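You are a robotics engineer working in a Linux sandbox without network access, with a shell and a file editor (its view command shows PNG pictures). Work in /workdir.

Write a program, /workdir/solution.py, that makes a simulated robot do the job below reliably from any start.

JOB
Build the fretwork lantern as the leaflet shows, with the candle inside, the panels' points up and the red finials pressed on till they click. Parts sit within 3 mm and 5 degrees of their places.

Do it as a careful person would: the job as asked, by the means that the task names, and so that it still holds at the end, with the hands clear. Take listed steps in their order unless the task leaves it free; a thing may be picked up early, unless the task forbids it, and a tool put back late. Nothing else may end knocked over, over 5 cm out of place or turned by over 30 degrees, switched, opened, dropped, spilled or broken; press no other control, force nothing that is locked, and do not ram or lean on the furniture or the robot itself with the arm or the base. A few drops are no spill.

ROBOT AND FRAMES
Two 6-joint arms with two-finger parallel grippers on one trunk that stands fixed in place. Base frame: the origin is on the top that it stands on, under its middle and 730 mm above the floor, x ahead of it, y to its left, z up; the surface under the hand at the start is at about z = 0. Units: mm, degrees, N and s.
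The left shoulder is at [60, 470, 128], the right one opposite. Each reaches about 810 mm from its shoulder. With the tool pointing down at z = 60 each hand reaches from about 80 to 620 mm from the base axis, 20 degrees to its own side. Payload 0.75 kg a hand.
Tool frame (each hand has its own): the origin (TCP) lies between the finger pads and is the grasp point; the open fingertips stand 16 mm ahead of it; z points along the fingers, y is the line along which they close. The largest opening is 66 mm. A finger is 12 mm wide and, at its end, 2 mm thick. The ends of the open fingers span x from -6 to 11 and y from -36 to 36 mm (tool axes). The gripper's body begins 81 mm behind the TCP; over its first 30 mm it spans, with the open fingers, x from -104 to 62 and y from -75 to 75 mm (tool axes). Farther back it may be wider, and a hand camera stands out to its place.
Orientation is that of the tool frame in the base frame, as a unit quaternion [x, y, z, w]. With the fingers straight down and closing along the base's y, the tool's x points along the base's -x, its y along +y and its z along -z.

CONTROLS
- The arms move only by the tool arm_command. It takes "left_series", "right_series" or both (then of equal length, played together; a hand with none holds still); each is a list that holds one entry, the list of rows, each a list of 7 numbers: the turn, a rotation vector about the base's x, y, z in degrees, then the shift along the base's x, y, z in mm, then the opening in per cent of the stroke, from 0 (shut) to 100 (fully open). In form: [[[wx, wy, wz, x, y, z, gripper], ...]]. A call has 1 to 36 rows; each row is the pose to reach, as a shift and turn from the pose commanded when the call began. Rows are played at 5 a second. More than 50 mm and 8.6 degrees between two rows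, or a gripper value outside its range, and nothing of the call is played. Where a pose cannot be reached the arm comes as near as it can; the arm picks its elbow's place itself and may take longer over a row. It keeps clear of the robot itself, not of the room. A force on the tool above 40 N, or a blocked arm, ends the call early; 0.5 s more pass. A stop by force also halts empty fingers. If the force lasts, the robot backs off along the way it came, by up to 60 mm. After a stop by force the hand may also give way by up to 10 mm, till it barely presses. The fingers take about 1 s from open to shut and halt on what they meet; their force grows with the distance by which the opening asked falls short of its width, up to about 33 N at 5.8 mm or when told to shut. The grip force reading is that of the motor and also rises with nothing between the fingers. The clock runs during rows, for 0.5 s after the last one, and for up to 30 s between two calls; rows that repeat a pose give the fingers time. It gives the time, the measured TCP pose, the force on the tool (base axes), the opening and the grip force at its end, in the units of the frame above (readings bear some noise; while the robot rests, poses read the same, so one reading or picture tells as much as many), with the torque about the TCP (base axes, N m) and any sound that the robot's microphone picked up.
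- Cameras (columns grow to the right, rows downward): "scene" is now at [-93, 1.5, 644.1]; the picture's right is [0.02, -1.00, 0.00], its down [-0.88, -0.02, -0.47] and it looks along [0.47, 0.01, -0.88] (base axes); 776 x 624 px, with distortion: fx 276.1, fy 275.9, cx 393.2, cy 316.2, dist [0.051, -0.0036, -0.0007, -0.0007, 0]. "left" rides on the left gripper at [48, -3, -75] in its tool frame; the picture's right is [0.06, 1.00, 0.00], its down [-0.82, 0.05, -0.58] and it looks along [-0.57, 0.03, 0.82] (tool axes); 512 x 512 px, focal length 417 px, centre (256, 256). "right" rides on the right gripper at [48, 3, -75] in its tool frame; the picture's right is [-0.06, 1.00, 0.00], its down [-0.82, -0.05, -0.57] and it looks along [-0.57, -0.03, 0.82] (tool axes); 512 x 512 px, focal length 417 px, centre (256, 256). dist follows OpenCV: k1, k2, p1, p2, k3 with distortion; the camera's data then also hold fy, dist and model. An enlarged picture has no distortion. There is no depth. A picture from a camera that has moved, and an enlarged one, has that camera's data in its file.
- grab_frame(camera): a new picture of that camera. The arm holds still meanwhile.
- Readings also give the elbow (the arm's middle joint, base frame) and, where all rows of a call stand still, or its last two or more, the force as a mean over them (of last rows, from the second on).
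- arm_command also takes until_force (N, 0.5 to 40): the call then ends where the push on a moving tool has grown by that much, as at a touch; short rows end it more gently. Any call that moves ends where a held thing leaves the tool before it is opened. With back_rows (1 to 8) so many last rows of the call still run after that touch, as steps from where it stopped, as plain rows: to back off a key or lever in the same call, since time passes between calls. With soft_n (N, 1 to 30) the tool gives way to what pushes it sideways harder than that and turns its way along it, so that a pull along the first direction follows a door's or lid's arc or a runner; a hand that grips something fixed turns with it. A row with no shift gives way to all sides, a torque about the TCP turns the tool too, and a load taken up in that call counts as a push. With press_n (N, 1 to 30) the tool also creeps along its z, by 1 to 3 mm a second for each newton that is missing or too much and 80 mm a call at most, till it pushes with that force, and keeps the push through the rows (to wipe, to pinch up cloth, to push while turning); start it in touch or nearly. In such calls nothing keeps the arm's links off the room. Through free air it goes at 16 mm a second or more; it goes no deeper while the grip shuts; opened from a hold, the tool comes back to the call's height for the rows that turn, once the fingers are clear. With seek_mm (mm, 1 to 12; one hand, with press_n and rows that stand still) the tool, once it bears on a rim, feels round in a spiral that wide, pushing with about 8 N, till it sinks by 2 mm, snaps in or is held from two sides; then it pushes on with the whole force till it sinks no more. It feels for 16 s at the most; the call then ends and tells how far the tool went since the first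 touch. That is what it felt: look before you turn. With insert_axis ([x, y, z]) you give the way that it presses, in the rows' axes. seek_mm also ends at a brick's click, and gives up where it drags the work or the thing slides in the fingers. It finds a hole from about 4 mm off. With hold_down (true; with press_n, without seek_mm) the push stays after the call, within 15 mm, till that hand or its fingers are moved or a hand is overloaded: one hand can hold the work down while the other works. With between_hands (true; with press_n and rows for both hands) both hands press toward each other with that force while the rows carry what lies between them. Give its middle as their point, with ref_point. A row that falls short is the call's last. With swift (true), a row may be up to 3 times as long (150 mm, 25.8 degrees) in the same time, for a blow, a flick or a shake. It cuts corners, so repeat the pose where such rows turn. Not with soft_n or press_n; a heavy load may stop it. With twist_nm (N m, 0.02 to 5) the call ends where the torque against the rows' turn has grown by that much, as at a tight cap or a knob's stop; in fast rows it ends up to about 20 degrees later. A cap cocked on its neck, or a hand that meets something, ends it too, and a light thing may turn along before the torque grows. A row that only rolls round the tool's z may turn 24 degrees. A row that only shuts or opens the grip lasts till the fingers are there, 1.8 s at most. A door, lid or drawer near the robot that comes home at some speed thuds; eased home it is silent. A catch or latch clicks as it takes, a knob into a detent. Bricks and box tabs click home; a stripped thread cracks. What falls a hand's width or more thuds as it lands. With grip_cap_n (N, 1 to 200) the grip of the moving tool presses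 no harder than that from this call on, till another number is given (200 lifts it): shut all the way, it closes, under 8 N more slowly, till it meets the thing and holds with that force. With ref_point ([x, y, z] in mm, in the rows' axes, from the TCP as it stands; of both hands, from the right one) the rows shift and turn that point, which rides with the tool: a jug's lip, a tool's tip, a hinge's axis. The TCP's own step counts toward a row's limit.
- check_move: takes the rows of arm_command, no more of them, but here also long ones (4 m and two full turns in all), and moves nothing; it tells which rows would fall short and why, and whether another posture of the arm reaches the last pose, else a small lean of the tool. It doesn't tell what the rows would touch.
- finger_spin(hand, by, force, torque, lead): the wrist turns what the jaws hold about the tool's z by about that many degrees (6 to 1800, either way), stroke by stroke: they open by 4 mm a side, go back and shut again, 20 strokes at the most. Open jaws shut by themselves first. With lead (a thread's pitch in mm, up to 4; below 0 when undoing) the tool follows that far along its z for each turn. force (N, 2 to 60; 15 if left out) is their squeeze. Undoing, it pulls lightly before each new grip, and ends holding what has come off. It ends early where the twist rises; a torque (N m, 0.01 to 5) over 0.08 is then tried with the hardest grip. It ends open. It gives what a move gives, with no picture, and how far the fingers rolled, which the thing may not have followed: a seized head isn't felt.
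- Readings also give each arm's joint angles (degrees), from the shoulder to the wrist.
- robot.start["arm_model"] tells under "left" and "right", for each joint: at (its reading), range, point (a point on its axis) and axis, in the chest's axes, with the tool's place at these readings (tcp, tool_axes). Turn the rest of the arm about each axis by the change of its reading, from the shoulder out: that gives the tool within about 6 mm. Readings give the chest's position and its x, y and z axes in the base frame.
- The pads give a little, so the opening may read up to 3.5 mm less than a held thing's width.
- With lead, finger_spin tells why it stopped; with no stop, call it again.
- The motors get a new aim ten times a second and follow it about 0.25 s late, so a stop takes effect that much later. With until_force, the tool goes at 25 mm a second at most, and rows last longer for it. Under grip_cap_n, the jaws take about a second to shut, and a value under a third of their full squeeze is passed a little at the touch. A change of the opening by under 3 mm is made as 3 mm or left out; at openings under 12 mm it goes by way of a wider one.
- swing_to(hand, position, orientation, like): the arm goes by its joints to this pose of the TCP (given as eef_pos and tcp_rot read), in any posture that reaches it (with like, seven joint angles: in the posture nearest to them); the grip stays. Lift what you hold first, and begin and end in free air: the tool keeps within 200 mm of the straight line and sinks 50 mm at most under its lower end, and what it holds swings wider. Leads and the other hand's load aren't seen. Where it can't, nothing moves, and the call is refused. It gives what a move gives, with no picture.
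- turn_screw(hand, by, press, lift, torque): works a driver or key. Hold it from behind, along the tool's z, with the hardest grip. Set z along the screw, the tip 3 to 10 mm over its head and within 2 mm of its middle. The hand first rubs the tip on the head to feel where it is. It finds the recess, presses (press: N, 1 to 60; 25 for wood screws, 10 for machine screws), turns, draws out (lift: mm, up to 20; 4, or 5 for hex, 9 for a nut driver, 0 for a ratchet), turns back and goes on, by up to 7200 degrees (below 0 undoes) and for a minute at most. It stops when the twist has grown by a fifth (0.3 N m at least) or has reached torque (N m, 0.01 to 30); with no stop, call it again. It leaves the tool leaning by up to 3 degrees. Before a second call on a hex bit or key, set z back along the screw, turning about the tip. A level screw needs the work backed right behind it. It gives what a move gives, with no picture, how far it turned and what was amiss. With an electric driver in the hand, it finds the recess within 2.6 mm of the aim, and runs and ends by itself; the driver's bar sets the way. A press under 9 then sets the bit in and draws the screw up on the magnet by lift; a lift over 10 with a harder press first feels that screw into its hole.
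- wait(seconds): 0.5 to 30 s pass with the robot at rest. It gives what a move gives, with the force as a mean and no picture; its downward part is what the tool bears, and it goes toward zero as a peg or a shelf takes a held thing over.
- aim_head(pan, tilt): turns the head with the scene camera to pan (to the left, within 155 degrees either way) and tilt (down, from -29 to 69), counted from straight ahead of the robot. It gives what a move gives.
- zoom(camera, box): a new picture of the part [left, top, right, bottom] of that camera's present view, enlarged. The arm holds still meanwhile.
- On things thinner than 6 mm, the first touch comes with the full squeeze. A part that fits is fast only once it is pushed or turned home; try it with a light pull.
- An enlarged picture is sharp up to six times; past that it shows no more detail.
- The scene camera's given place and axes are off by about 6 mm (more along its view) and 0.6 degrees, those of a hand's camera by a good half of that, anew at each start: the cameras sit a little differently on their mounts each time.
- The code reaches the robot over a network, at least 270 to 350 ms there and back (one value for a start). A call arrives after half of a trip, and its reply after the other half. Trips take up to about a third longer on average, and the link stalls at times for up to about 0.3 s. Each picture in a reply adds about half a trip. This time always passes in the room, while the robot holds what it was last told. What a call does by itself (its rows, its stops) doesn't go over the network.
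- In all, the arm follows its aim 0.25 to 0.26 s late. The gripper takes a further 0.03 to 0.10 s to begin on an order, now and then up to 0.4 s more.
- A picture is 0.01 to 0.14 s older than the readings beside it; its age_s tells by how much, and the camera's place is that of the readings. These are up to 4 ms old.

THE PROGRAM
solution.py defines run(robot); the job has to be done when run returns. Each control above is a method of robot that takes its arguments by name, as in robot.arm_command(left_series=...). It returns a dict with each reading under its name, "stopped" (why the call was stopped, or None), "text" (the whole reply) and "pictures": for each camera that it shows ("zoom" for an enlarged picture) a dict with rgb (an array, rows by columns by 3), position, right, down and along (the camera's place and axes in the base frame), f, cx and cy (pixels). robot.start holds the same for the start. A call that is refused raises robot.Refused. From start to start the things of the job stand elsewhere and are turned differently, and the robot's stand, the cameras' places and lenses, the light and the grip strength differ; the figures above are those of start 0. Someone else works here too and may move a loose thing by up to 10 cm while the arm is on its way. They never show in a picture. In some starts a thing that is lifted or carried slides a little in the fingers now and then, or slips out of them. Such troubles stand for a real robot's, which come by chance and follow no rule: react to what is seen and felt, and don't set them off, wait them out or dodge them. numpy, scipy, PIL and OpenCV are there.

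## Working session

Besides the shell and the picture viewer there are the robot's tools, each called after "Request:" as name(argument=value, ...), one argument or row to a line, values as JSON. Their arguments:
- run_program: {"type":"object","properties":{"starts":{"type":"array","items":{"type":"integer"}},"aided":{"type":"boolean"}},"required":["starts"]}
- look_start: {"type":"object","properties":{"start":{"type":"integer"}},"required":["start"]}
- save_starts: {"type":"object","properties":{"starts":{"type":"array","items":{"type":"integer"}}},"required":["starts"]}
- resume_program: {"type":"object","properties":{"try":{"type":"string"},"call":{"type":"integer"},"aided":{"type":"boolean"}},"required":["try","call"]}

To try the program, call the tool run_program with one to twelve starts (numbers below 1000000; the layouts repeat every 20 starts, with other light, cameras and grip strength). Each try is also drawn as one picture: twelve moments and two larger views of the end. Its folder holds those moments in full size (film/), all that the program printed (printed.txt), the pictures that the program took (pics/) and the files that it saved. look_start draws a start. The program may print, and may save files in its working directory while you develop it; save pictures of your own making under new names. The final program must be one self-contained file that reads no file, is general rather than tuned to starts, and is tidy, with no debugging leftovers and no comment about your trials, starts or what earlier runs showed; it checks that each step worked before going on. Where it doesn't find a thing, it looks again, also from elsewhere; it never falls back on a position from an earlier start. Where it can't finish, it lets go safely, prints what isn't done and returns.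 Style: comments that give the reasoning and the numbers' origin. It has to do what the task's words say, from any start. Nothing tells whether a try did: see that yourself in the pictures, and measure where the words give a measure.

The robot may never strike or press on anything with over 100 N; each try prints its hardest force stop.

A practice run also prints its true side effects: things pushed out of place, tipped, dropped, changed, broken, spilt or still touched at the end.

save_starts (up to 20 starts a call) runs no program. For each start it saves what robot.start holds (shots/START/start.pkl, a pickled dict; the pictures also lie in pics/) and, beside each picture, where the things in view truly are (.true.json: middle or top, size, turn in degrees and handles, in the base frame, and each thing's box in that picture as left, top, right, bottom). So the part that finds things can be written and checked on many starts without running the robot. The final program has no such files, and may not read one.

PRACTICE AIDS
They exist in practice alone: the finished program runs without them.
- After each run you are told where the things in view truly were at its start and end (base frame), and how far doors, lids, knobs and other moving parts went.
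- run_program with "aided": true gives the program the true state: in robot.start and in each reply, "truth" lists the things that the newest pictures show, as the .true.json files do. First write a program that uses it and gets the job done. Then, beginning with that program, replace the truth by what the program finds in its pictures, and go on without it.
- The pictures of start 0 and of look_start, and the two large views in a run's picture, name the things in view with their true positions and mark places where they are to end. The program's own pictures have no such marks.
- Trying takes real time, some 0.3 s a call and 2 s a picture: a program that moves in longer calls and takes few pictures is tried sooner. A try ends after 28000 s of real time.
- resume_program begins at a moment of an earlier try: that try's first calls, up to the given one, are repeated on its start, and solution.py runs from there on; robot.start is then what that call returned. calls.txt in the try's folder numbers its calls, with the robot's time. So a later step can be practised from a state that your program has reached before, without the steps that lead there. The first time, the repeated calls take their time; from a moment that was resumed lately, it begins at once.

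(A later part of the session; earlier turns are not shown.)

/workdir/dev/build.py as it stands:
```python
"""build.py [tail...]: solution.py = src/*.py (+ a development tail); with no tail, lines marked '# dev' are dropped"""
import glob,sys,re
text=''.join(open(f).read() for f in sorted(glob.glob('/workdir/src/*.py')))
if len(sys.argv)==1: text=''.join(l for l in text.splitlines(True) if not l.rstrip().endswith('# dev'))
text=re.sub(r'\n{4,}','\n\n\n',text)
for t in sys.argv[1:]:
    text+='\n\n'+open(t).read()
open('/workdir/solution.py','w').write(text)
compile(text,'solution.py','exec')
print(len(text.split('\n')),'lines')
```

Request:
run_program(
  starts=[2036,2026,2045,2020,2021,2023,2027,2028,2029,2030,2039,2051],
)

```text
start 2036: the program ran to its end; ended at 1427 s after 653 calls; force stops 0; side effects: none; picture: runs/063_start2036/film.png
truly, at the start (base frame, mm): lantern foot middle [425.0, 59.0, 11.0], turned -135.0 degrees; grooved post middle [273.0, 336.0, 75.0], turned 0.0 degrees; fretwork panel middle [403.0, 322.0, 56.0], turned 0.0 degrees; grooved post middle [273.0, 282.0, 75.0], turned 90.0 degrees; fretwork panel middle [403.0, 268.0, 56.0], turned 0.0 degrees; grooved post middle [273.0, 228.0, 75.0], turned -90.0 degrees; fretwork panel middle [403.0, 218.0, 56.0], turned 0.0 degrees; grooved post middle [273.0, 174.0, 75.0], turned 0.0 degrees; fretwork panel middle [403.0, 168.0, 56.0], turned 0.0 degrees; brass candle cup middle [247.0, -177.0, 7.0], turned 96.0 degrees; votive candle middle [234.0, -12.0, 20.0], turned -171.0 degrees; lantern roof middle [396.0, -149.0, 15.0], turned -117.0 degrees; brass cowl middle [108.0, -247.0, 20.0], turned 141.0 degrees; wooden finial middle [190.0, 127.0, 12.0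], turned 171.0 degrees; wooden finial middle [219.0, -264.0, 12.0], turned 5.0 degrees; wooden finial middle [285.0, 109.0, 12.0], turned 96.0 degrees
truly, at the end (base frame, mm): lantern foot middle [246.0, 49.0, 11.0], turned 160.0 degrees; grooved post middle [187.0, 21.0, 77.0], turned 160.0 degrees; fretwork panel middle [289.0, 33.0, 74.0], turned 70.0 degrees; grooved post middle [218.0, 108.0, 77.0], turned 70.0 degrees; grooved post middle [273.0, -10.0, 77.0], turned -110.0 degrees; fretwork panel middle [202.0, 65.0, 74.0], turned 70.0 degrees; fretwork panel middle [230.0, 5.0, 74.0], turned -20.0 degrees; votive candle middle [247.0, 49.0, 40.0], turned 170.0 degrees; lantern roof middle [246.0, 48.0, 132.0], turned 160.0 degrees; brass cowl middle [247.0, 47.0, 150.0], turned 92.0 degrees; wooden finial middle [218.0, 108.0, 149.0], turned -132.0 degrees; wooden finial middle [186.0, 21.0, 149.0], turned -29.0 degrees; wooden finial middle [305.0, 76.0, 149.0], turned 61.0 degrees; wooden finial middle [273.0, -11.0, 149.0], turned 168.0 degrees; sliding fretwork lid middle [156.0, 790.0, 22.0], turned -90.0 degrees
The lantern is built.

start 2026: the program ran to its end; ended at 1319 s after 594 calls; force stops 0; side effects: none; picture: runs/063_start2026/film.png
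truly, at the start (base frame, mm): lantern foot middle [190.0, 42.0, 11.0], turned -89.0 degrees; grooved post middle [173.0, 336.0, 75.0], turned 0.0 degrees; fretwork panel middle [303.0, 322.0, 56.0], turned 0.0 degrees; grooved post middle [173.0, 282.0, 75.0], turned 90.0 degrees; fretwork panel middle [303.0, 268.0, 56.0], turned 0.0 degrees; grooved post middle [173.0, 228.0, 75.0], turned -90.0 degrees; fretwork panel middle [303.0, 218.0, 56.0], turned 0.0 degrees; grooved post middle [173.0, 174.0, 75.0], turned 0.0 degrees; fretwork panel middle [303.0, 168.0, 56.0], turned 0.0 degrees; brass candle cup middle [66.0, -161.0, 7.0], turned -152.0 degrees; votive candle middle [150.0, -76.0, 20.0], turned 18.0 degrees; lantern roof middle [348.0, -155.0, 17.0], turned -90.0 degrees; brass cowl middle [316.0, 22.0, 20.0], turned 96.0 degrees; wooden finial middle [222.0, -220.0, 12.0], turned 128.0 degrees; wooden finial middle [165.0, -340.0, 12.0], turned -39.0 degrees; wooden finial middle [252.0, -292.0, 12.0], turned 70.0 degrees
truly, at the end (base frame, mm): lantern foot middle [259.0, 33.0, 11.0], turned -111.0 degrees; grooved post middle [200.0, 6.0, 77.0], turned 159.0 degrees; fretwork panel middle [302.0, 16.0, 74.0], turned 70.0 degrees; grooved post middle [233.0, 92.0, 77.0], turned 70.0 degrees; fretwork panel middle [276.0, 76.0, 74.0], turned -21.0 degrees; grooved post middle [286.0, -27.0, 77.0], turned -111.0 degrees; fretwork panel middle [217.0, 49.0, 74.0], turned -111.0 degrees; grooved post middle [319.0, 60.0, 77.0], turned -21.0 degrees; fretwork panel middle [243.0, -11.0, 74.0], turned 159.0 degrees; brass candle cup middle [259.0, 33.0, 24.0], turned -157.0 degrees; votive candle middle [259.0, 32.0, 40.0], turned 27.0 degrees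; lantern roof middle [259.0, 33.0, 132.0], turned -21.0 degrees; brass cowl middle [259.0, 33.0, 150.0], turned 104.0 degrees; wooden finial middle [286.0, -27.0, 149.0], turned 74.0 degrees; wooden finial middle [200.0, 6.0, 149.0], turned -91.0 degrees; wooden finial middle [233.0, 92.0, 149.0], turned 95.0 degrees
The lantern is built.

start 2045: the program ran to its end; ended at 1526 s after 691 calls; force stops 0; side effects: none; picture: runs/063_start2045/film.png
truly, at the start (base frame, mm): lantern foot middle [108.0, 209.0, 11.0], turned 134.0 degrees; grooved post middle [223.0, 286.0, 75.0], turned 0.0 degrees; fretwork panel middle [353.0, 272.0, 56.0], turned 0.0 degrees; grooved post middle [223.0, 232.0, 75.0], turned 90.0 degrees; fretwork panel middle [353.0, 218.0, 56.0], turned 0.0 degrees; grooved post middle [223.0, 178.0, 75.0], turned -90.0 degrees; fretwork panel middle [353.0, 168.0, 56.0], turned 0.0 degrees; grooved post middle [223.0, 124.0, 75.0], turned 0.0 degrees; fretwork panel middle [353.0, 118.0, 56.0], turned 0.0 degrees; brass candle cup middle [241.0, -238.0, 7.0], turned 68.0 degrees; votive candle middle [386.0, -37.0, 20.0], turned 10.0 degrees; lantern roof middle [398.0, -205.0, 17.0], turned -90.0 degrees; brass cowl middle [91.0, -244.0, 20.0], turned 33.0 degrees; wooden finial middle [300.0, -401.0, 12.0], turned 104.0 degrees; wooden finial middle [326.0, 63.0, 12.0], turned -43.0 degrees; wooden finial middle [257.0, 38.0, 12.0], turned -90.0 degrees
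truly, at the end (base frame, mm): lantern foot middle [300.0, 4.0, 11.0], turned 149.0 degrees; grooved post middle [284.0, 67.0, 77.0], turned 60.0 degrees; fretwork panel middle [340.0, -20.0, 74.0], turned 59.0 degrees; grooved post middle [237.0, -12.0, 77.0], turned 149.0 degrees; grooved post middle [316.0, -59.0, 77.0], turned -121.0 degrees; fretwork panel middle [261.0, 27.0, 74.0], turned 59.0 degrees; fretwork panel middle [277.0, -36.0, 74.0], turned 149.0 degrees; lantern roof middle [300.0, 4.0, 132.0], turned -31.0 degrees; brass cowl middle [299.0, 3.0, 150.0], turned -11.0 degrees; wooden finial middle [316.0, -59.0, 149.0], turned 118.0 degrees; wooden finial middle [284.0, 67.0, 149.0], turned 137.0 degrees; wooden finial middle [363.0, 20.0, 149.0], turned -29.0 degrees; wooden finial middle [237.0, -12.0, 149.0], turned 140.0 degrees; sliding fretwork lid middle [106.0, 740.0, 22.0], turned -90.0 degrees
Trouble: the left hand has met something.
The lantern is built.

start 2020: the program ran to its end; ended at 1332 s after 604 calls; force stops 0; side effects: none; picture: runs/063_start2020/film.png
truly, at the start (base frame, mm): lantern foot middle [220.0, 24.0, 11.0], turned 168.0 degrees; grooved post middle [173.0, 336.0, 75.0], turned 0.0 degrees; fretwork panel middle [303.0, 322.0, 56.0], turned 0.0 degrees; grooved post middle [173.0, 282.0, 75.0], turned 90.0 degrees; fretwork panel middle [303.0, 268.0, 56.0], turned 0.0 degrees; grooved post middle [173.0, 228.0, 75.0], turned -90.0 degrees; fretwork panel middle [303.0, 218.0, 56.0], turned 0.0 degrees; grooved post middle [173.0, 174.0, 75.0], turned 0.0 degrees; fretwork panel middle [303.0, 168.0, 56.0], turned 0.0 degrees; brass candle cup middle [429.0, -285.0, 7.0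], turned 40.0 degrees; votive candle middle [160.0, -102.0, 20.0], turned -34.0 degrees; lantern roof middle [348.0, -155.0, 17.0], turned -90.0 degrees; brass cowl middle [39.0, -316.0, 20.0], turned -137.0 degrees; wooden finial middle [341.0, -352.0, 12.0], turned -132.0 degrees; wooden finial middle [384.0, 98.0, 12.0], turned -40.0 degrees; wooden finial middle [362.0, 46.0, 12.0], turned -123.0 degrees
truly, at the end (base frame, mm): lantern foot middle [239.0, 54.0, 11.0], turned 149.0 degrees; grooved post middle [302.0, 70.0, 77.0], turned -31.0 degrees; fretwork panel middle [279.0, 30.0, 74.0], turned 59.0 degrees; grooved post middle [223.0, 117.0, 77.0], turned 60.0 degrees; grooved post middle [255.0, -9.0, 77.0], turned -121.0 degrees; fretwork panel middle [200.0, 78.0, 74.0], turned 59.0 degrees; grooved post middle [176.0, 38.0, 77.0], turned 149.0 degrees; fretwork panel middle [216.0, 15.0, 74.0], turned -31.0 degrees; lantern roof middle [239.0, 54.0, 132.0], turned -31.0 degrees; brass cowl middle [239.0, 55.0, 150.0], turned 148.0 degrees; wooden finial middle [176.0, 38.0, 149.0], turned -119.0 degrees; wooden finial middle [302.0, 70.0, 149.0], turned -136.0 degrees; wooden finial middle [255.0, -9.0, 149.0], turned -141.0 degrees; wooden finial middle [223.0, 117.0, 149.0], turned 175.0 degrees
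The lantern is built.

start 2021: the program ran to its end; ended at 1339 s after 582 calls; force stops 0; side effects: none; picture: runs/063_start2021/film.png
truly, at the start (base frame, mm): lantern foot middle [342.0, 39.0, 11.0], turned 165.0 degrees; grooved post middle [273.0, 336.0, 75.0], turned 0.0 degrees; fretwork panel middle [403.0, 322.0, 56.0], turned 0.0 degrees; grooved post middle [273.0, 282.0, 75.0], turned 90.0 degrees; fretwork panel middle [403.0, 268.0, 56.0], turned 0.0 degrees; grooved post middle [273.0, 228.0, 75.0], turned -90.0 degrees; fretwork panel middle [403.0, 218.0, 56.0], turned 0.0 degrees; grooved post middle [273.0, 174.0, 75.0], turned 0.0 degrees; fretwork panel middle [403.0, 168.0, 56.0], turned 0.0 degrees; brass candle cup middle [96.0, 53.0, 7.0], turned -50.0 degrees; votive candle middle [109.0, -230.0, 20.0], turned 85.0 degrees; lantern roof middle [418.0, -128.0, 15.0], turned -89.0 degrees; brass cowl middle [216.0, -140.0, 20.0], turned 118.0 degrees; wooden finial middle [280.0, -270.0, 12.0], turned -18.0 degrees; wooden finial middle [342.0, -265.0, 12.0], turned 111.0 degrees; wooden finial middle [435.0, -312.0, 12.0], turned -131.0 degrees
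truly, at the end (base frame, mm): lantern foot middle [261.0, 36.0, 11.0], turned 161.0 degrees; grooved post middle [289.0, -23.0, 77.0], turned -109.0 degrees; fretwork panel middle [246.0, -7.0, 74.0], turned 161.0 degrees; grooved post middle [202.0, 8.0, 77.0], turned 161.0 degrees; fretwork panel middle [305.0, 21.0, 74.0], turned 71.0 degrees; grooved post middle [319.0, 65.0, 77.0], turned -19.0 degrees; fretwork panel middle [276.0, 80.0, 74.0], turned -19.0 degrees; grooved post middle [232.0, 95.0, 77.0], turned 71.0 degrees; fretwork panel middle [218.0, 51.0, 74.0], turned -109.0 degrees; brass candle cup middle [261.0, 35.0, 24.0], turned -49.0 degrees; votive candle middle [261.0, 36.0, 40.0], turned 96.0 degrees; lantern roof middle [260.0, 36.0, 132.0], turned -109.0 degrees; brass cowl middle [261.0, 36.0, 150.0], turned 144.0 degrees; wooden finial middle [319.0, 65.0, 149.0], turned -23.0 degrees; wooden finial middle [232.0, 95.0, 149.0], turned 137.0 degrees; wooden finial middle [290.0, -23.0, 149.0], turned -79.0 degrees
The lantern is built.

start 2023: the program ran to its end; ended at 1356 s after 602 calls; force stops 0; side effects: none; picture: runs/063_start2023/film.png
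truly, at the start (base frame, mm): lantern foot middle [228.0, 40.0, 11.0], turned -85.0 degrees; grooved post middle [173.0, 336.0, 75.0], turned 0.0 degrees; fretwork panel middle [303.0, 322.0, 56.0], turned 0.0 degrees; grooved post middle [173.0, 282.0, 75.0], turned 90.0 degrees; fretwork panel middle [303.0, 268.0, 56.0], turned 0.0 degrees; grooved post middle [173.0, 228.0, 75.0], turned -90.0 degrees; fretwork panel middle [303.0, 218.0, 56.0], turned 0.0 degrees; grooved post middle [173.0, 174.0, 75.0], turned 0.0 degrees; fretwork panel middle [303.0, 168.0, 56.0], turned 0.0 degrees; brass candle cup middle [177.0, -354.0, 7.0], turned -34.0 degrees; votive candle middle [339.0, -47.0, 20.0], turned 141.0 degrees; lantern roof middle [348.0, -155.0, 17.0], turned -90.0 degrees; brass cowl middle [20.0, -289.0, 20.0], turned 144.0 degrees; wooden finial middle [98.0, -332.0, 12.0], turned -17.0 degrees; wooden finial middle [27.0, -76.0, 12.0], turned -121.0 degrees; wooden finial middle [82.0, -84.0, 12.0], turned 78.0 degrees
truly, at the end (base frame, mm): lantern foot middle [244.0, 42.0, 11.0], turned -110.0 degrees; grooved post middle [185.0, 14.0, 77.0], turned 160.0 degrees; fretwork panel middle [288.0, 26.0, 74.0], turned -110.0 degrees; grooved post middle [216.0, 101.0, 77.0], turned 70.0 degrees; fretwork panel middle [260.0, 85.0, 74.0], turned -20.0 degrees; grooved post middle [272.0, -17.0, 77.0], turned -110.0 degrees; fretwork panel middle [201.0, 58.0, 74.0], turned -109.0 degrees; grooved post middle [303.0, 70.0, 77.0], turned -20.0 degrees; fretwork panel middle [229.0, -1.0, 74.0], turned 160.0 degrees; brass candle cup middle [245.0, 43.0, 24.0], turned -84.0 degrees; votive candle middle [245.0, 42.0, 40.0], turned 121.0 degrees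; lantern roof middle [244.0, 42.0, 132.0], turned -110.0 degrees; brass cowl middle [244.0, 42.0, 150.0], turned 59.0 degrees; wooden finial middle [303.0, 70.0, 149.0], turned -143.0 degrees; wooden finial middle [185.0, 14.0, 149.0], turned 174.0 degrees; wooden finial middle [216.0, 101.0, 149.0], turned 42.0 degrees
Trouble: the cowl isn't where it was.
The lantern is built.

start 2027: the program ran to its end; ended at 1382 s after 587 calls; force stops 0; side effects: none; picture: runs/063_start2027/film.png
truly, at the start (base frame, mm): lantern foot middle [175.0, -36.0, 11.0], turned 37.0 degrees; grooved post middle [173.0, 336.0, 75.0], turned 0.0 degrees; fretwork panel middle [303.0, 322.0, 56.0], turned 0.0 degrees; grooved post middle [173.0, 282.0, 75.0], turned 90.0 degrees; fretwork panel middle [303.0, 268.0, 56.0], turned 0.0 degrees; grooved post middle [173.0, 228.0, 75.0], turned -90.0 degrees; fretwork panel middle [303.0, 218.0, 56.0], turned 0.0 degrees; grooved post middle [173.0, 174.0, 75.0], turned 0.0 degrees; fretwork panel middle [303.0, 168.0, 56.0], turned 0.0 degrees; brass candle cup middle [203.0, -280.0, 7.0], turned 0.0 degrees; votive candle middle [109.0, -173.0, 20.0], turned 37.0 degrees; lantern roof middle [359.0, -154.0, 17.0], turned -94.0 degrees; brass cowl middle [272.0, -381.0, 20.0], turned 103.0 degrees; wooden finial middle [-10.0, -204.0, 12.0], turned -68.0 degrees; wooden finial middle [18.0, 91.0, 12.0], turned 13.0 degrees; wooden finial middle [47.0, -130.0, 12.0], turned 5.0 degrees
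truly, at the end (base frame, mm): lantern foot middle [260.0, 43.0, 11.0], turned 71.0 degrees; grooved post middle [319.0, 72.0, 77.0], turned -19.0 degrees; fretwork panel middle [304.0, 29.0, 74.0], turned 71.0 degrees; grooved post middle [232.0, 102.0, 77.0], turned 71.0 degrees; fretwork panel middle [275.0, 87.0, 74.0], turned -19.0 degrees; grooved post middle [289.0, -15.0, 77.0], turned -109.0 degrees; fretwork panel middle [217.0, 59.0, 74.0], turned -109.0 degrees; grooved post middle [202.0, 14.0, 77.0], turned 161.0 degrees; fretwork panel middle [246.0, 0.0, 74.0], turned 161.0 degrees; brass candle cup middle [261.0, 44.0, 24.0], turned -4.0 degrees; votive candle middle [260.0, 44.0, 40.0], turned -26.0 degrees; lantern roof middle [260.0, 43.0, 132.0], turned -19.0 degrees; brass cowl middle [260.0, 42.0, 150.0], turned 160.0 degrees; wooden finial middle [202.0, 14.0, 149.0], turned -133.0 degrees; wooden finial middle [289.0, -15.0, 149.0], turned 81.0 degrees; wooden finial middle [232.0, 102.0, 149.0], turned -31.0 degrees
The lantern is built.

start 2028: the program ran to its end; ended at 1299 s after 579 calls; force stops 0; side effects: none; picture: runs/063_start2028/film.png
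truly, at the start (base frame, mm): lantern foot middle [345.0, 14.0, 11.0], turned 114.0 degrees; grooved post middle [273.0, 336.0, 75.0], turned 0.0 degrees; fretwork panel middle [403.0, 322.0, 56.0], turned 0.0 degrees; grooved post middle [273.0, 282.0, 75.0], turned 90.0 degrees; fretwork panel middle [403.0, 268.0, 56.0], turned 0.0 degrees; grooved post middle [273.0, 228.0, 75.0], turned -90.0 degrees; fretwork panel middle [403.0, 218.0, 56.0], turned 0.0 degrees; grooved post middle [273.0, 174.0, 75.0], turned 0.0 degrees; fretwork panel middle [403.0, 168.0, 56.0], turned 0.0 degrees; brass candle cup middle [71.0, -155.0, 7.0], turned 108.0 degrees; votive candle middle [243.0, -334.0, 20.0], turned 145.0 degrees; lantern roof middle [394.0, -205.0, 14.0], turned -97.0 degrees; brass cowl middle [530.0, -343.0, 20.0], turned 41.0 degrees; wooden finial middle [77.0, 145.0, 12.0], turned -52.0 degrees; wooden finial middle [157.0, -76.0, 12.0], turned 97.0 degrees; wooden finial middle [263.0, -252.0, 12.0], turned 37.0 degrees
truly, at the end (base frame, mm): lantern foot middle [268.0, 39.0, 11.0], turned 159.0 degrees; grooved post middle [208.0, 13.0, 77.0], turned 159.0 degrees; fretwork panel middle [311.0, 22.0, 74.0], turned 69.0 degrees; grooved post middle [242.0, 99.0, 77.0], turned 69.0 degrees; fretwork panel middle [284.0, 82.0, 74.0], turned -21.0 degrees; grooved post middle [294.0, -20.0, 77.0], turned -111.0 degrees; fretwork panel middle [225.0, 55.0, 74.0], turned 69.0 degrees; grooved post middle [328.0, 65.0, 77.0], turned -21.0 degrees; fretwork panel middle [252.0, -4.0, 74.0], turned 159.0 degrees; brass candle cup middle [268.0, 39.0, 24.0], turned 102.0 degrees; votive candle middle [268.0, 39.0, 40.0], turned 170.0 degrees;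 lantern roof middle [268.0, 39.0, 132.0], turned 159.0 degrees; brass cowl middle [268.0, 38.0, 150.0], turned 96.0 degrees; wooden finial middle [208.0, 13.0, 149.0], turned -53.0 degrees; wooden finial middle [242.0, 99.0, 149.0], turned 61.0 degrees; wooden finial middle [294.0, -20.0, 149.0], turned 62.0 degrees
The lantern is built.

start 2029: the program ran to its end; ended at 1319 s after 584 calls; force stops 0; side effects: none; picture: runs/063_start2029/film.png
truly, at the start (base frame, mm): lantern foot middle [109.0, 232.0, 11.0], turned -30.0 degrees; grooved post middle [273.0, 336.0, 75.0], turned 0.0 degrees; fretwork panel middle [403.0, 322.0, 56.0], turned 0.0 degrees; grooved post middle [273.0, 282.0, 75.0], turned 90.0 degrees; fretwork panel middle [403.0, 268.0, 56.0], turned 0.0 degrees; grooved post middle [273.0, 228.0, 75.0], turned -90.0 degrees; fretwork panel middle [403.0, 218.0, 56.0], turned 0.0 degrees; grooved post middle [273.0, 174.0, 75.0], turned 0.0 degrees; fretwork panel middle [403.0, 168.0, 56.0], turned 0.0 degrees; brass candle cup middle [414.0, 57.0, 7.0], turned -171.0 degrees; votive candle middle [163.0, -150.0, 20.0], turned -67.0 degrees; lantern roof middle [454.0, -181.0, 17.0], turned -88.0 degrees; brass cowl middle [367.0, -318.0, 20.0], turned 157.0 degrees; wooden finial middle [475.0, 126.0, 12.0], turned 69.0 degrees; wooden finial middle [227.0, -300.0, 12.0], turned 180.0 degrees; wooden finial middle [398.0, -16.0, 12.0], turned 169.0 degrees
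truly, at the end (base frame, mm): lantern foot middle [259.0, 51.0, 11.0], turned -20.0 degrees; grooved post middle [200.0, 23.0, 77.0], turned 160.0 degrees; fretwork panel middle [302.0, 35.0, 74.0], turned 70.0 degrees; grooved post middle [231.0, 110.0, 77.0], turned 70.0 degrees; fretwork panel middle [275.0, 94.0, 74.0], turned -20.0 degrees; grooved post middle [286.0, -9.0, 77.0], turned -110.0 degrees; fretwork panel middle [215.0, 66.0, 74.0], turned -110.0 degrees; grooved post middle [318.0, 78.0, 77.0], turned -20.0 degrees; fretwork panel middle [242.0, 7.0, 74.0], turned -20.0 degrees; lantern roof middle [258.0, 50.0, 132.0], turned -110.0 degrees; brass cowl middle [259.0, 49.0, 150.0], turned -148.0 degrees; wooden finial middle [318.0, 78.0, 149.0], turned 96.0 degrees; wooden finial middle [286.0, -9.0, 149.0], turned -155.0 degrees; wooden finial middle [231.0, 110.0, 149.0], turned -137.0 degrees; wooden finial middle [200.0, 23.0, 149.0], turned 2.0 degrees; sliding fretwork lid middle [156.0, 790.0, 22.0], turned -90.0 degrees
Trouble: the finial isn't where it was.
The lantern is built.

start 2030: the program ran to its end; ended at 1547 s after 728 calls; force stops 0; side effects: none; picture: runs/063_start2030/film.png
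truly, at the start (base frame, mm): lantern foot middle [246.0, 8.0, 11.0], turned -93.0 degrees; grooved post middle [173.0, 336.0, 75.0], turned 0.0 degrees; fretwork panel middle [303.0, 322.0, 56.0], turned 0.0 degrees; grooved post middle [173.0, 282.0, 75.0], turned 90.0 degrees; fretwork panel middle [303.0, 268.0, 56.0], turned 0.0 degrees; grooved post middle [173.0, 228.0, 75.0], turned -90.0 degrees; fretwork panel middle [303.0, 218.0, 56.0], turned 0.0 degrees; grooved post middle [173.0, 174.0, 75.0], turned 0.0 degrees; fretwork panel middle [303.0, 168.0, 56.0], turned 0.0 degrees; brass candle cup middle [42.0, -166.0, 7.0], turned -49.0 degrees; votive candle middle [383.0, 9.0, 20.0], turned 137.0 degrees; lantern roof middle [348.0, -155.0, 17.0], turned -90.0 degrees; brass cowl middle [207.0, -284.0, 20.0], turned -100.0 degrees; wooden finial middle [230.0, -186.0, 12.0], turned 90.0 degrees; wooden finial middle [116.0, 14.0, 12.0], turned -22.0 degrees; wooden finial middle [76.0, -34.0, 12.0], turned 59.0 degrees
truly, at the end (base frame, mm): lantern foot middle [263.0, 40.0, 11.0], turned -110.0 degrees; grooved post middle [204.0, 12.0, 77.0], turned 160.0 degrees; grooved post middle [235.0, 99.0, 77.0], turned 70.0 degrees; grooved post middle [290.0, -19.0, 77.0], turned -110.0 degrees; fretwork panel middle [219.0, 56.0, 74.0], turned -110.0 degrees; fretwork panel middle [247.0, -4.0, 74.0], turned 160.0 degrees; votive candle middle [264.0, 39.0, 40.0], turned 131.0 degrees; lantern roof middle [263.0, 40.0, 132.0], turned -20.0 degrees; brass cowl middle [264.0, 41.0, 150.0], turned 131.0 degrees; wooden finial middle [290.0, -19.0, 149.0], turned 85.0 degrees; wooden finial middle [322.0, 68.0, 149.0], turned -47.0 degrees; wooden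 finial middle [204.0, 12.0, 149.0], turned 82.0 degrees; wooden finial middle [235.0, 99.0, 149.0], turned 155.0 degrees
Trouble: the right arm was stopped: stopped in row 5 (right hand): the held thing left the tool; the commanded pose is now the measured one.
The lantern is built.

start 2039: the program ran to its end; ended at 1545 s after 718 calls; force stops 0; side effects: none; picture: runs/063_start2039/film.png
truly, at the start (base frame, mm): lantern foot middle [52.0, 224.0, 11.0], turned -52.0 degrees; grooved post middle [223.0, 286.0, 75.0], turned 0.0 degrees; fretwork panel middle [353.0, 272.0, 56.0], turned 0.0 degrees; grooved post middle [223.0, 232.0, 75.0], turned 90.0 degrees; fretwork panel middle [353.0, 218.0, 56.0], turned 0.0 degrees; grooved post middle [223.0, 178.0, 75.0], turned -90.0 degrees; fretwork panel middle [353.0, 168.0, 56.0], turned 0.0 degrees; grooved post middle [223.0, 124.0, 75.0], turned 0.0 degrees; fretwork panel middle [353.0, 118.0, 56.0], turned 0.0 degrees; brass candle cup middle [146.0, -179.0, 7.0], turned -38.0 degrees; votive candle middle [368.0, 27.0, 20.0], turned 7.0 degrees; lantern roof middle [405.0, -176.0, 16.0], turned -89.0 degrees; brass cowl middle [255.0, -340.0, 20.0], turned 111.0 degrees; wooden finial middle [233.0, -101.0, 12.0], turned 58.0 degrees; wooden finial middle [381.0, -77.0, 12.0], turned 130.0 degrees; wooden finial middle [288.0, 43.0, 12.0], turned 124.0 degrees
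truly, at the end (base frame, mm): lantern foot middle [264.0, 17.0, 11.0], turned -50.0 degrees; grooved post middle [270.0, 82.0, 77.0], turned 40.0 degrees; fretwork panel middle [293.0, -19.0, 74.0], turned 39.0 degrees; grooved post middle [199.0, 23.0, 77.0], turned 130.0 degrees; fretwork panel middle [299.0, 46.0, 74.0], turned -50.0 degrees; grooved post middle [257.0, -48.0, 77.0], turned -141.0 degrees; fretwork panel middle [235.0, 52.0, 74.0], turned -140.0 degrees; grooved post middle [328.0, 11.0, 77.0], turned -50.0 degrees; fretwork panel middle [229.0, -13.0, 74.0], turned -50.0 degrees; brass candle cup middle [263.0, 17.0, 24.0], turned -28.0 degrees; votive candle middle [263.0, 16.0, 40.0], turned 17.0 degrees; lantern roof middle [264.0, 17.0, 132.0], turned 40.0 degrees; brass cowl middle [265.0, 16.0, 150.0], turned 150.0 degrees; wooden finial middle [257.0, -48.0, 149.0], turned 26.0 degrees; wooden finial middle [270.0, 82.0, 149.0], turned 155.0 degrees; wooden finial middle [328.0, 11.0, 149.0], turned 163.0 degrees
Trouble: the cup isn't where it was.
The lantern is built.

start 2051: the program ran to its end; ended at 1458 s after 636 calls; force stops 0; side effects: none; picture: runs/063_start2051/film.png
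truly, at the start (base frame, mm): lantern foot middle [419.0, -57.0, 11.0], turned -92.0 degrees; grooved post middle [273.0, 236.0, 75.0], turned 0.0 degrees; fretwork panel middle [403.0, 222.0, 56.0], turned 0.0 degrees; grooved post middle [273.0, 182.0, 75.0], turned 90.0 degrees; fretwork panel middle [403.0, 168.0, 56.0], turned 0.0 degrees; grooved post middle [273.0, 128.0, 75.0], turned -90.0 degrees; fretwork panel middle [403.0, 118.0, 56.0], turned 0.0 degrees; grooved post middle [273.0, 74.0, 75.0], turned 0.0 degrees; fretwork panel middle [403.0, 68.0, 56.0], turned 0.0 degrees; brass candle cup middle [247.0, -23.0, 7.0], turned 142.0 degrees; votive candle middle [228.0, -223.0, 20.0], turned -68.0 degrees; lantern roof middle [448.0, -255.0, 17.0], turned -90.0 degrees; brass cowl middle [40.0, -187.0, 20.0], turned 37.0 degrees; wooden finial middle [397.0, -350.0, 12.0], turned 55.0 degrees; wooden finial middle [248.0, -130.0, 12.0], turned -13.0 degrees; wooden finial middle [325.0, -399.0, 12.0], turned -145.0 degrees
truly, at the end (base frame, mm): lantern foot middle [157.0, 184.0, 11.0], turned -100.0 degrees; grooved post middle [210.0, 222.0, 77.0], turned -10.0 degrees; fretwork panel middle [112.0, 193.0, 74.0], turned 80.0 degrees; grooved post middle [104.0, 147.0, 77.0], turned 170.0 degrees; fretwork panel middle [149.0, 139.0, 74.0], turned -10.0 degrees; grooved post middle [195.0, 131.0, 77.0], turned -100.0 degrees; grooved post middle [120.0, 237.0, 77.0], turned 80.0 degrees; votive candle middle [158.0, 183.0, 40.0], turned -63.0 degrees; lantern roof middle [157.0, 184.0, 132.0], turned -99.0 degrees; brass cowl middle [157.0, 184.0, 150.0], turned -13.0 degrees; wooden finial middle [210.0, 222.0, 149.0], turned 125.0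 degrees; wooden finial middle [120.0, 237.0, 149.0], turned -10.0 degrees; wooden finial middle [195.0, 131.0, 149.0], turned -158.0 degrees; wooden finial middle [104.0, 147.0, 149.0], turned -115.0 degrees; sliding fretwork lid middle [156.0, 690.0, 22.0], turned -90.0 degrees
The lantern is built.
```

```bash
cd /workdir && cp -r src dev/src_ctx15b && python3 dev/build.py && python3 dev/lint.py -a; wc -l solution.py; df -h . | tail -1; ls runs | wc -l; du -sh runs
```

```text
2486 lines
attribute? 137 hull.equations
attribute? 138 hull.simplices
attribute? 2458 contextlib.suppress
attribute? 137 hull.equations
unused: []
long: []
2485 solution.py
/dev/vda        252G   48G   34G  59% /
209
46G	runs
```

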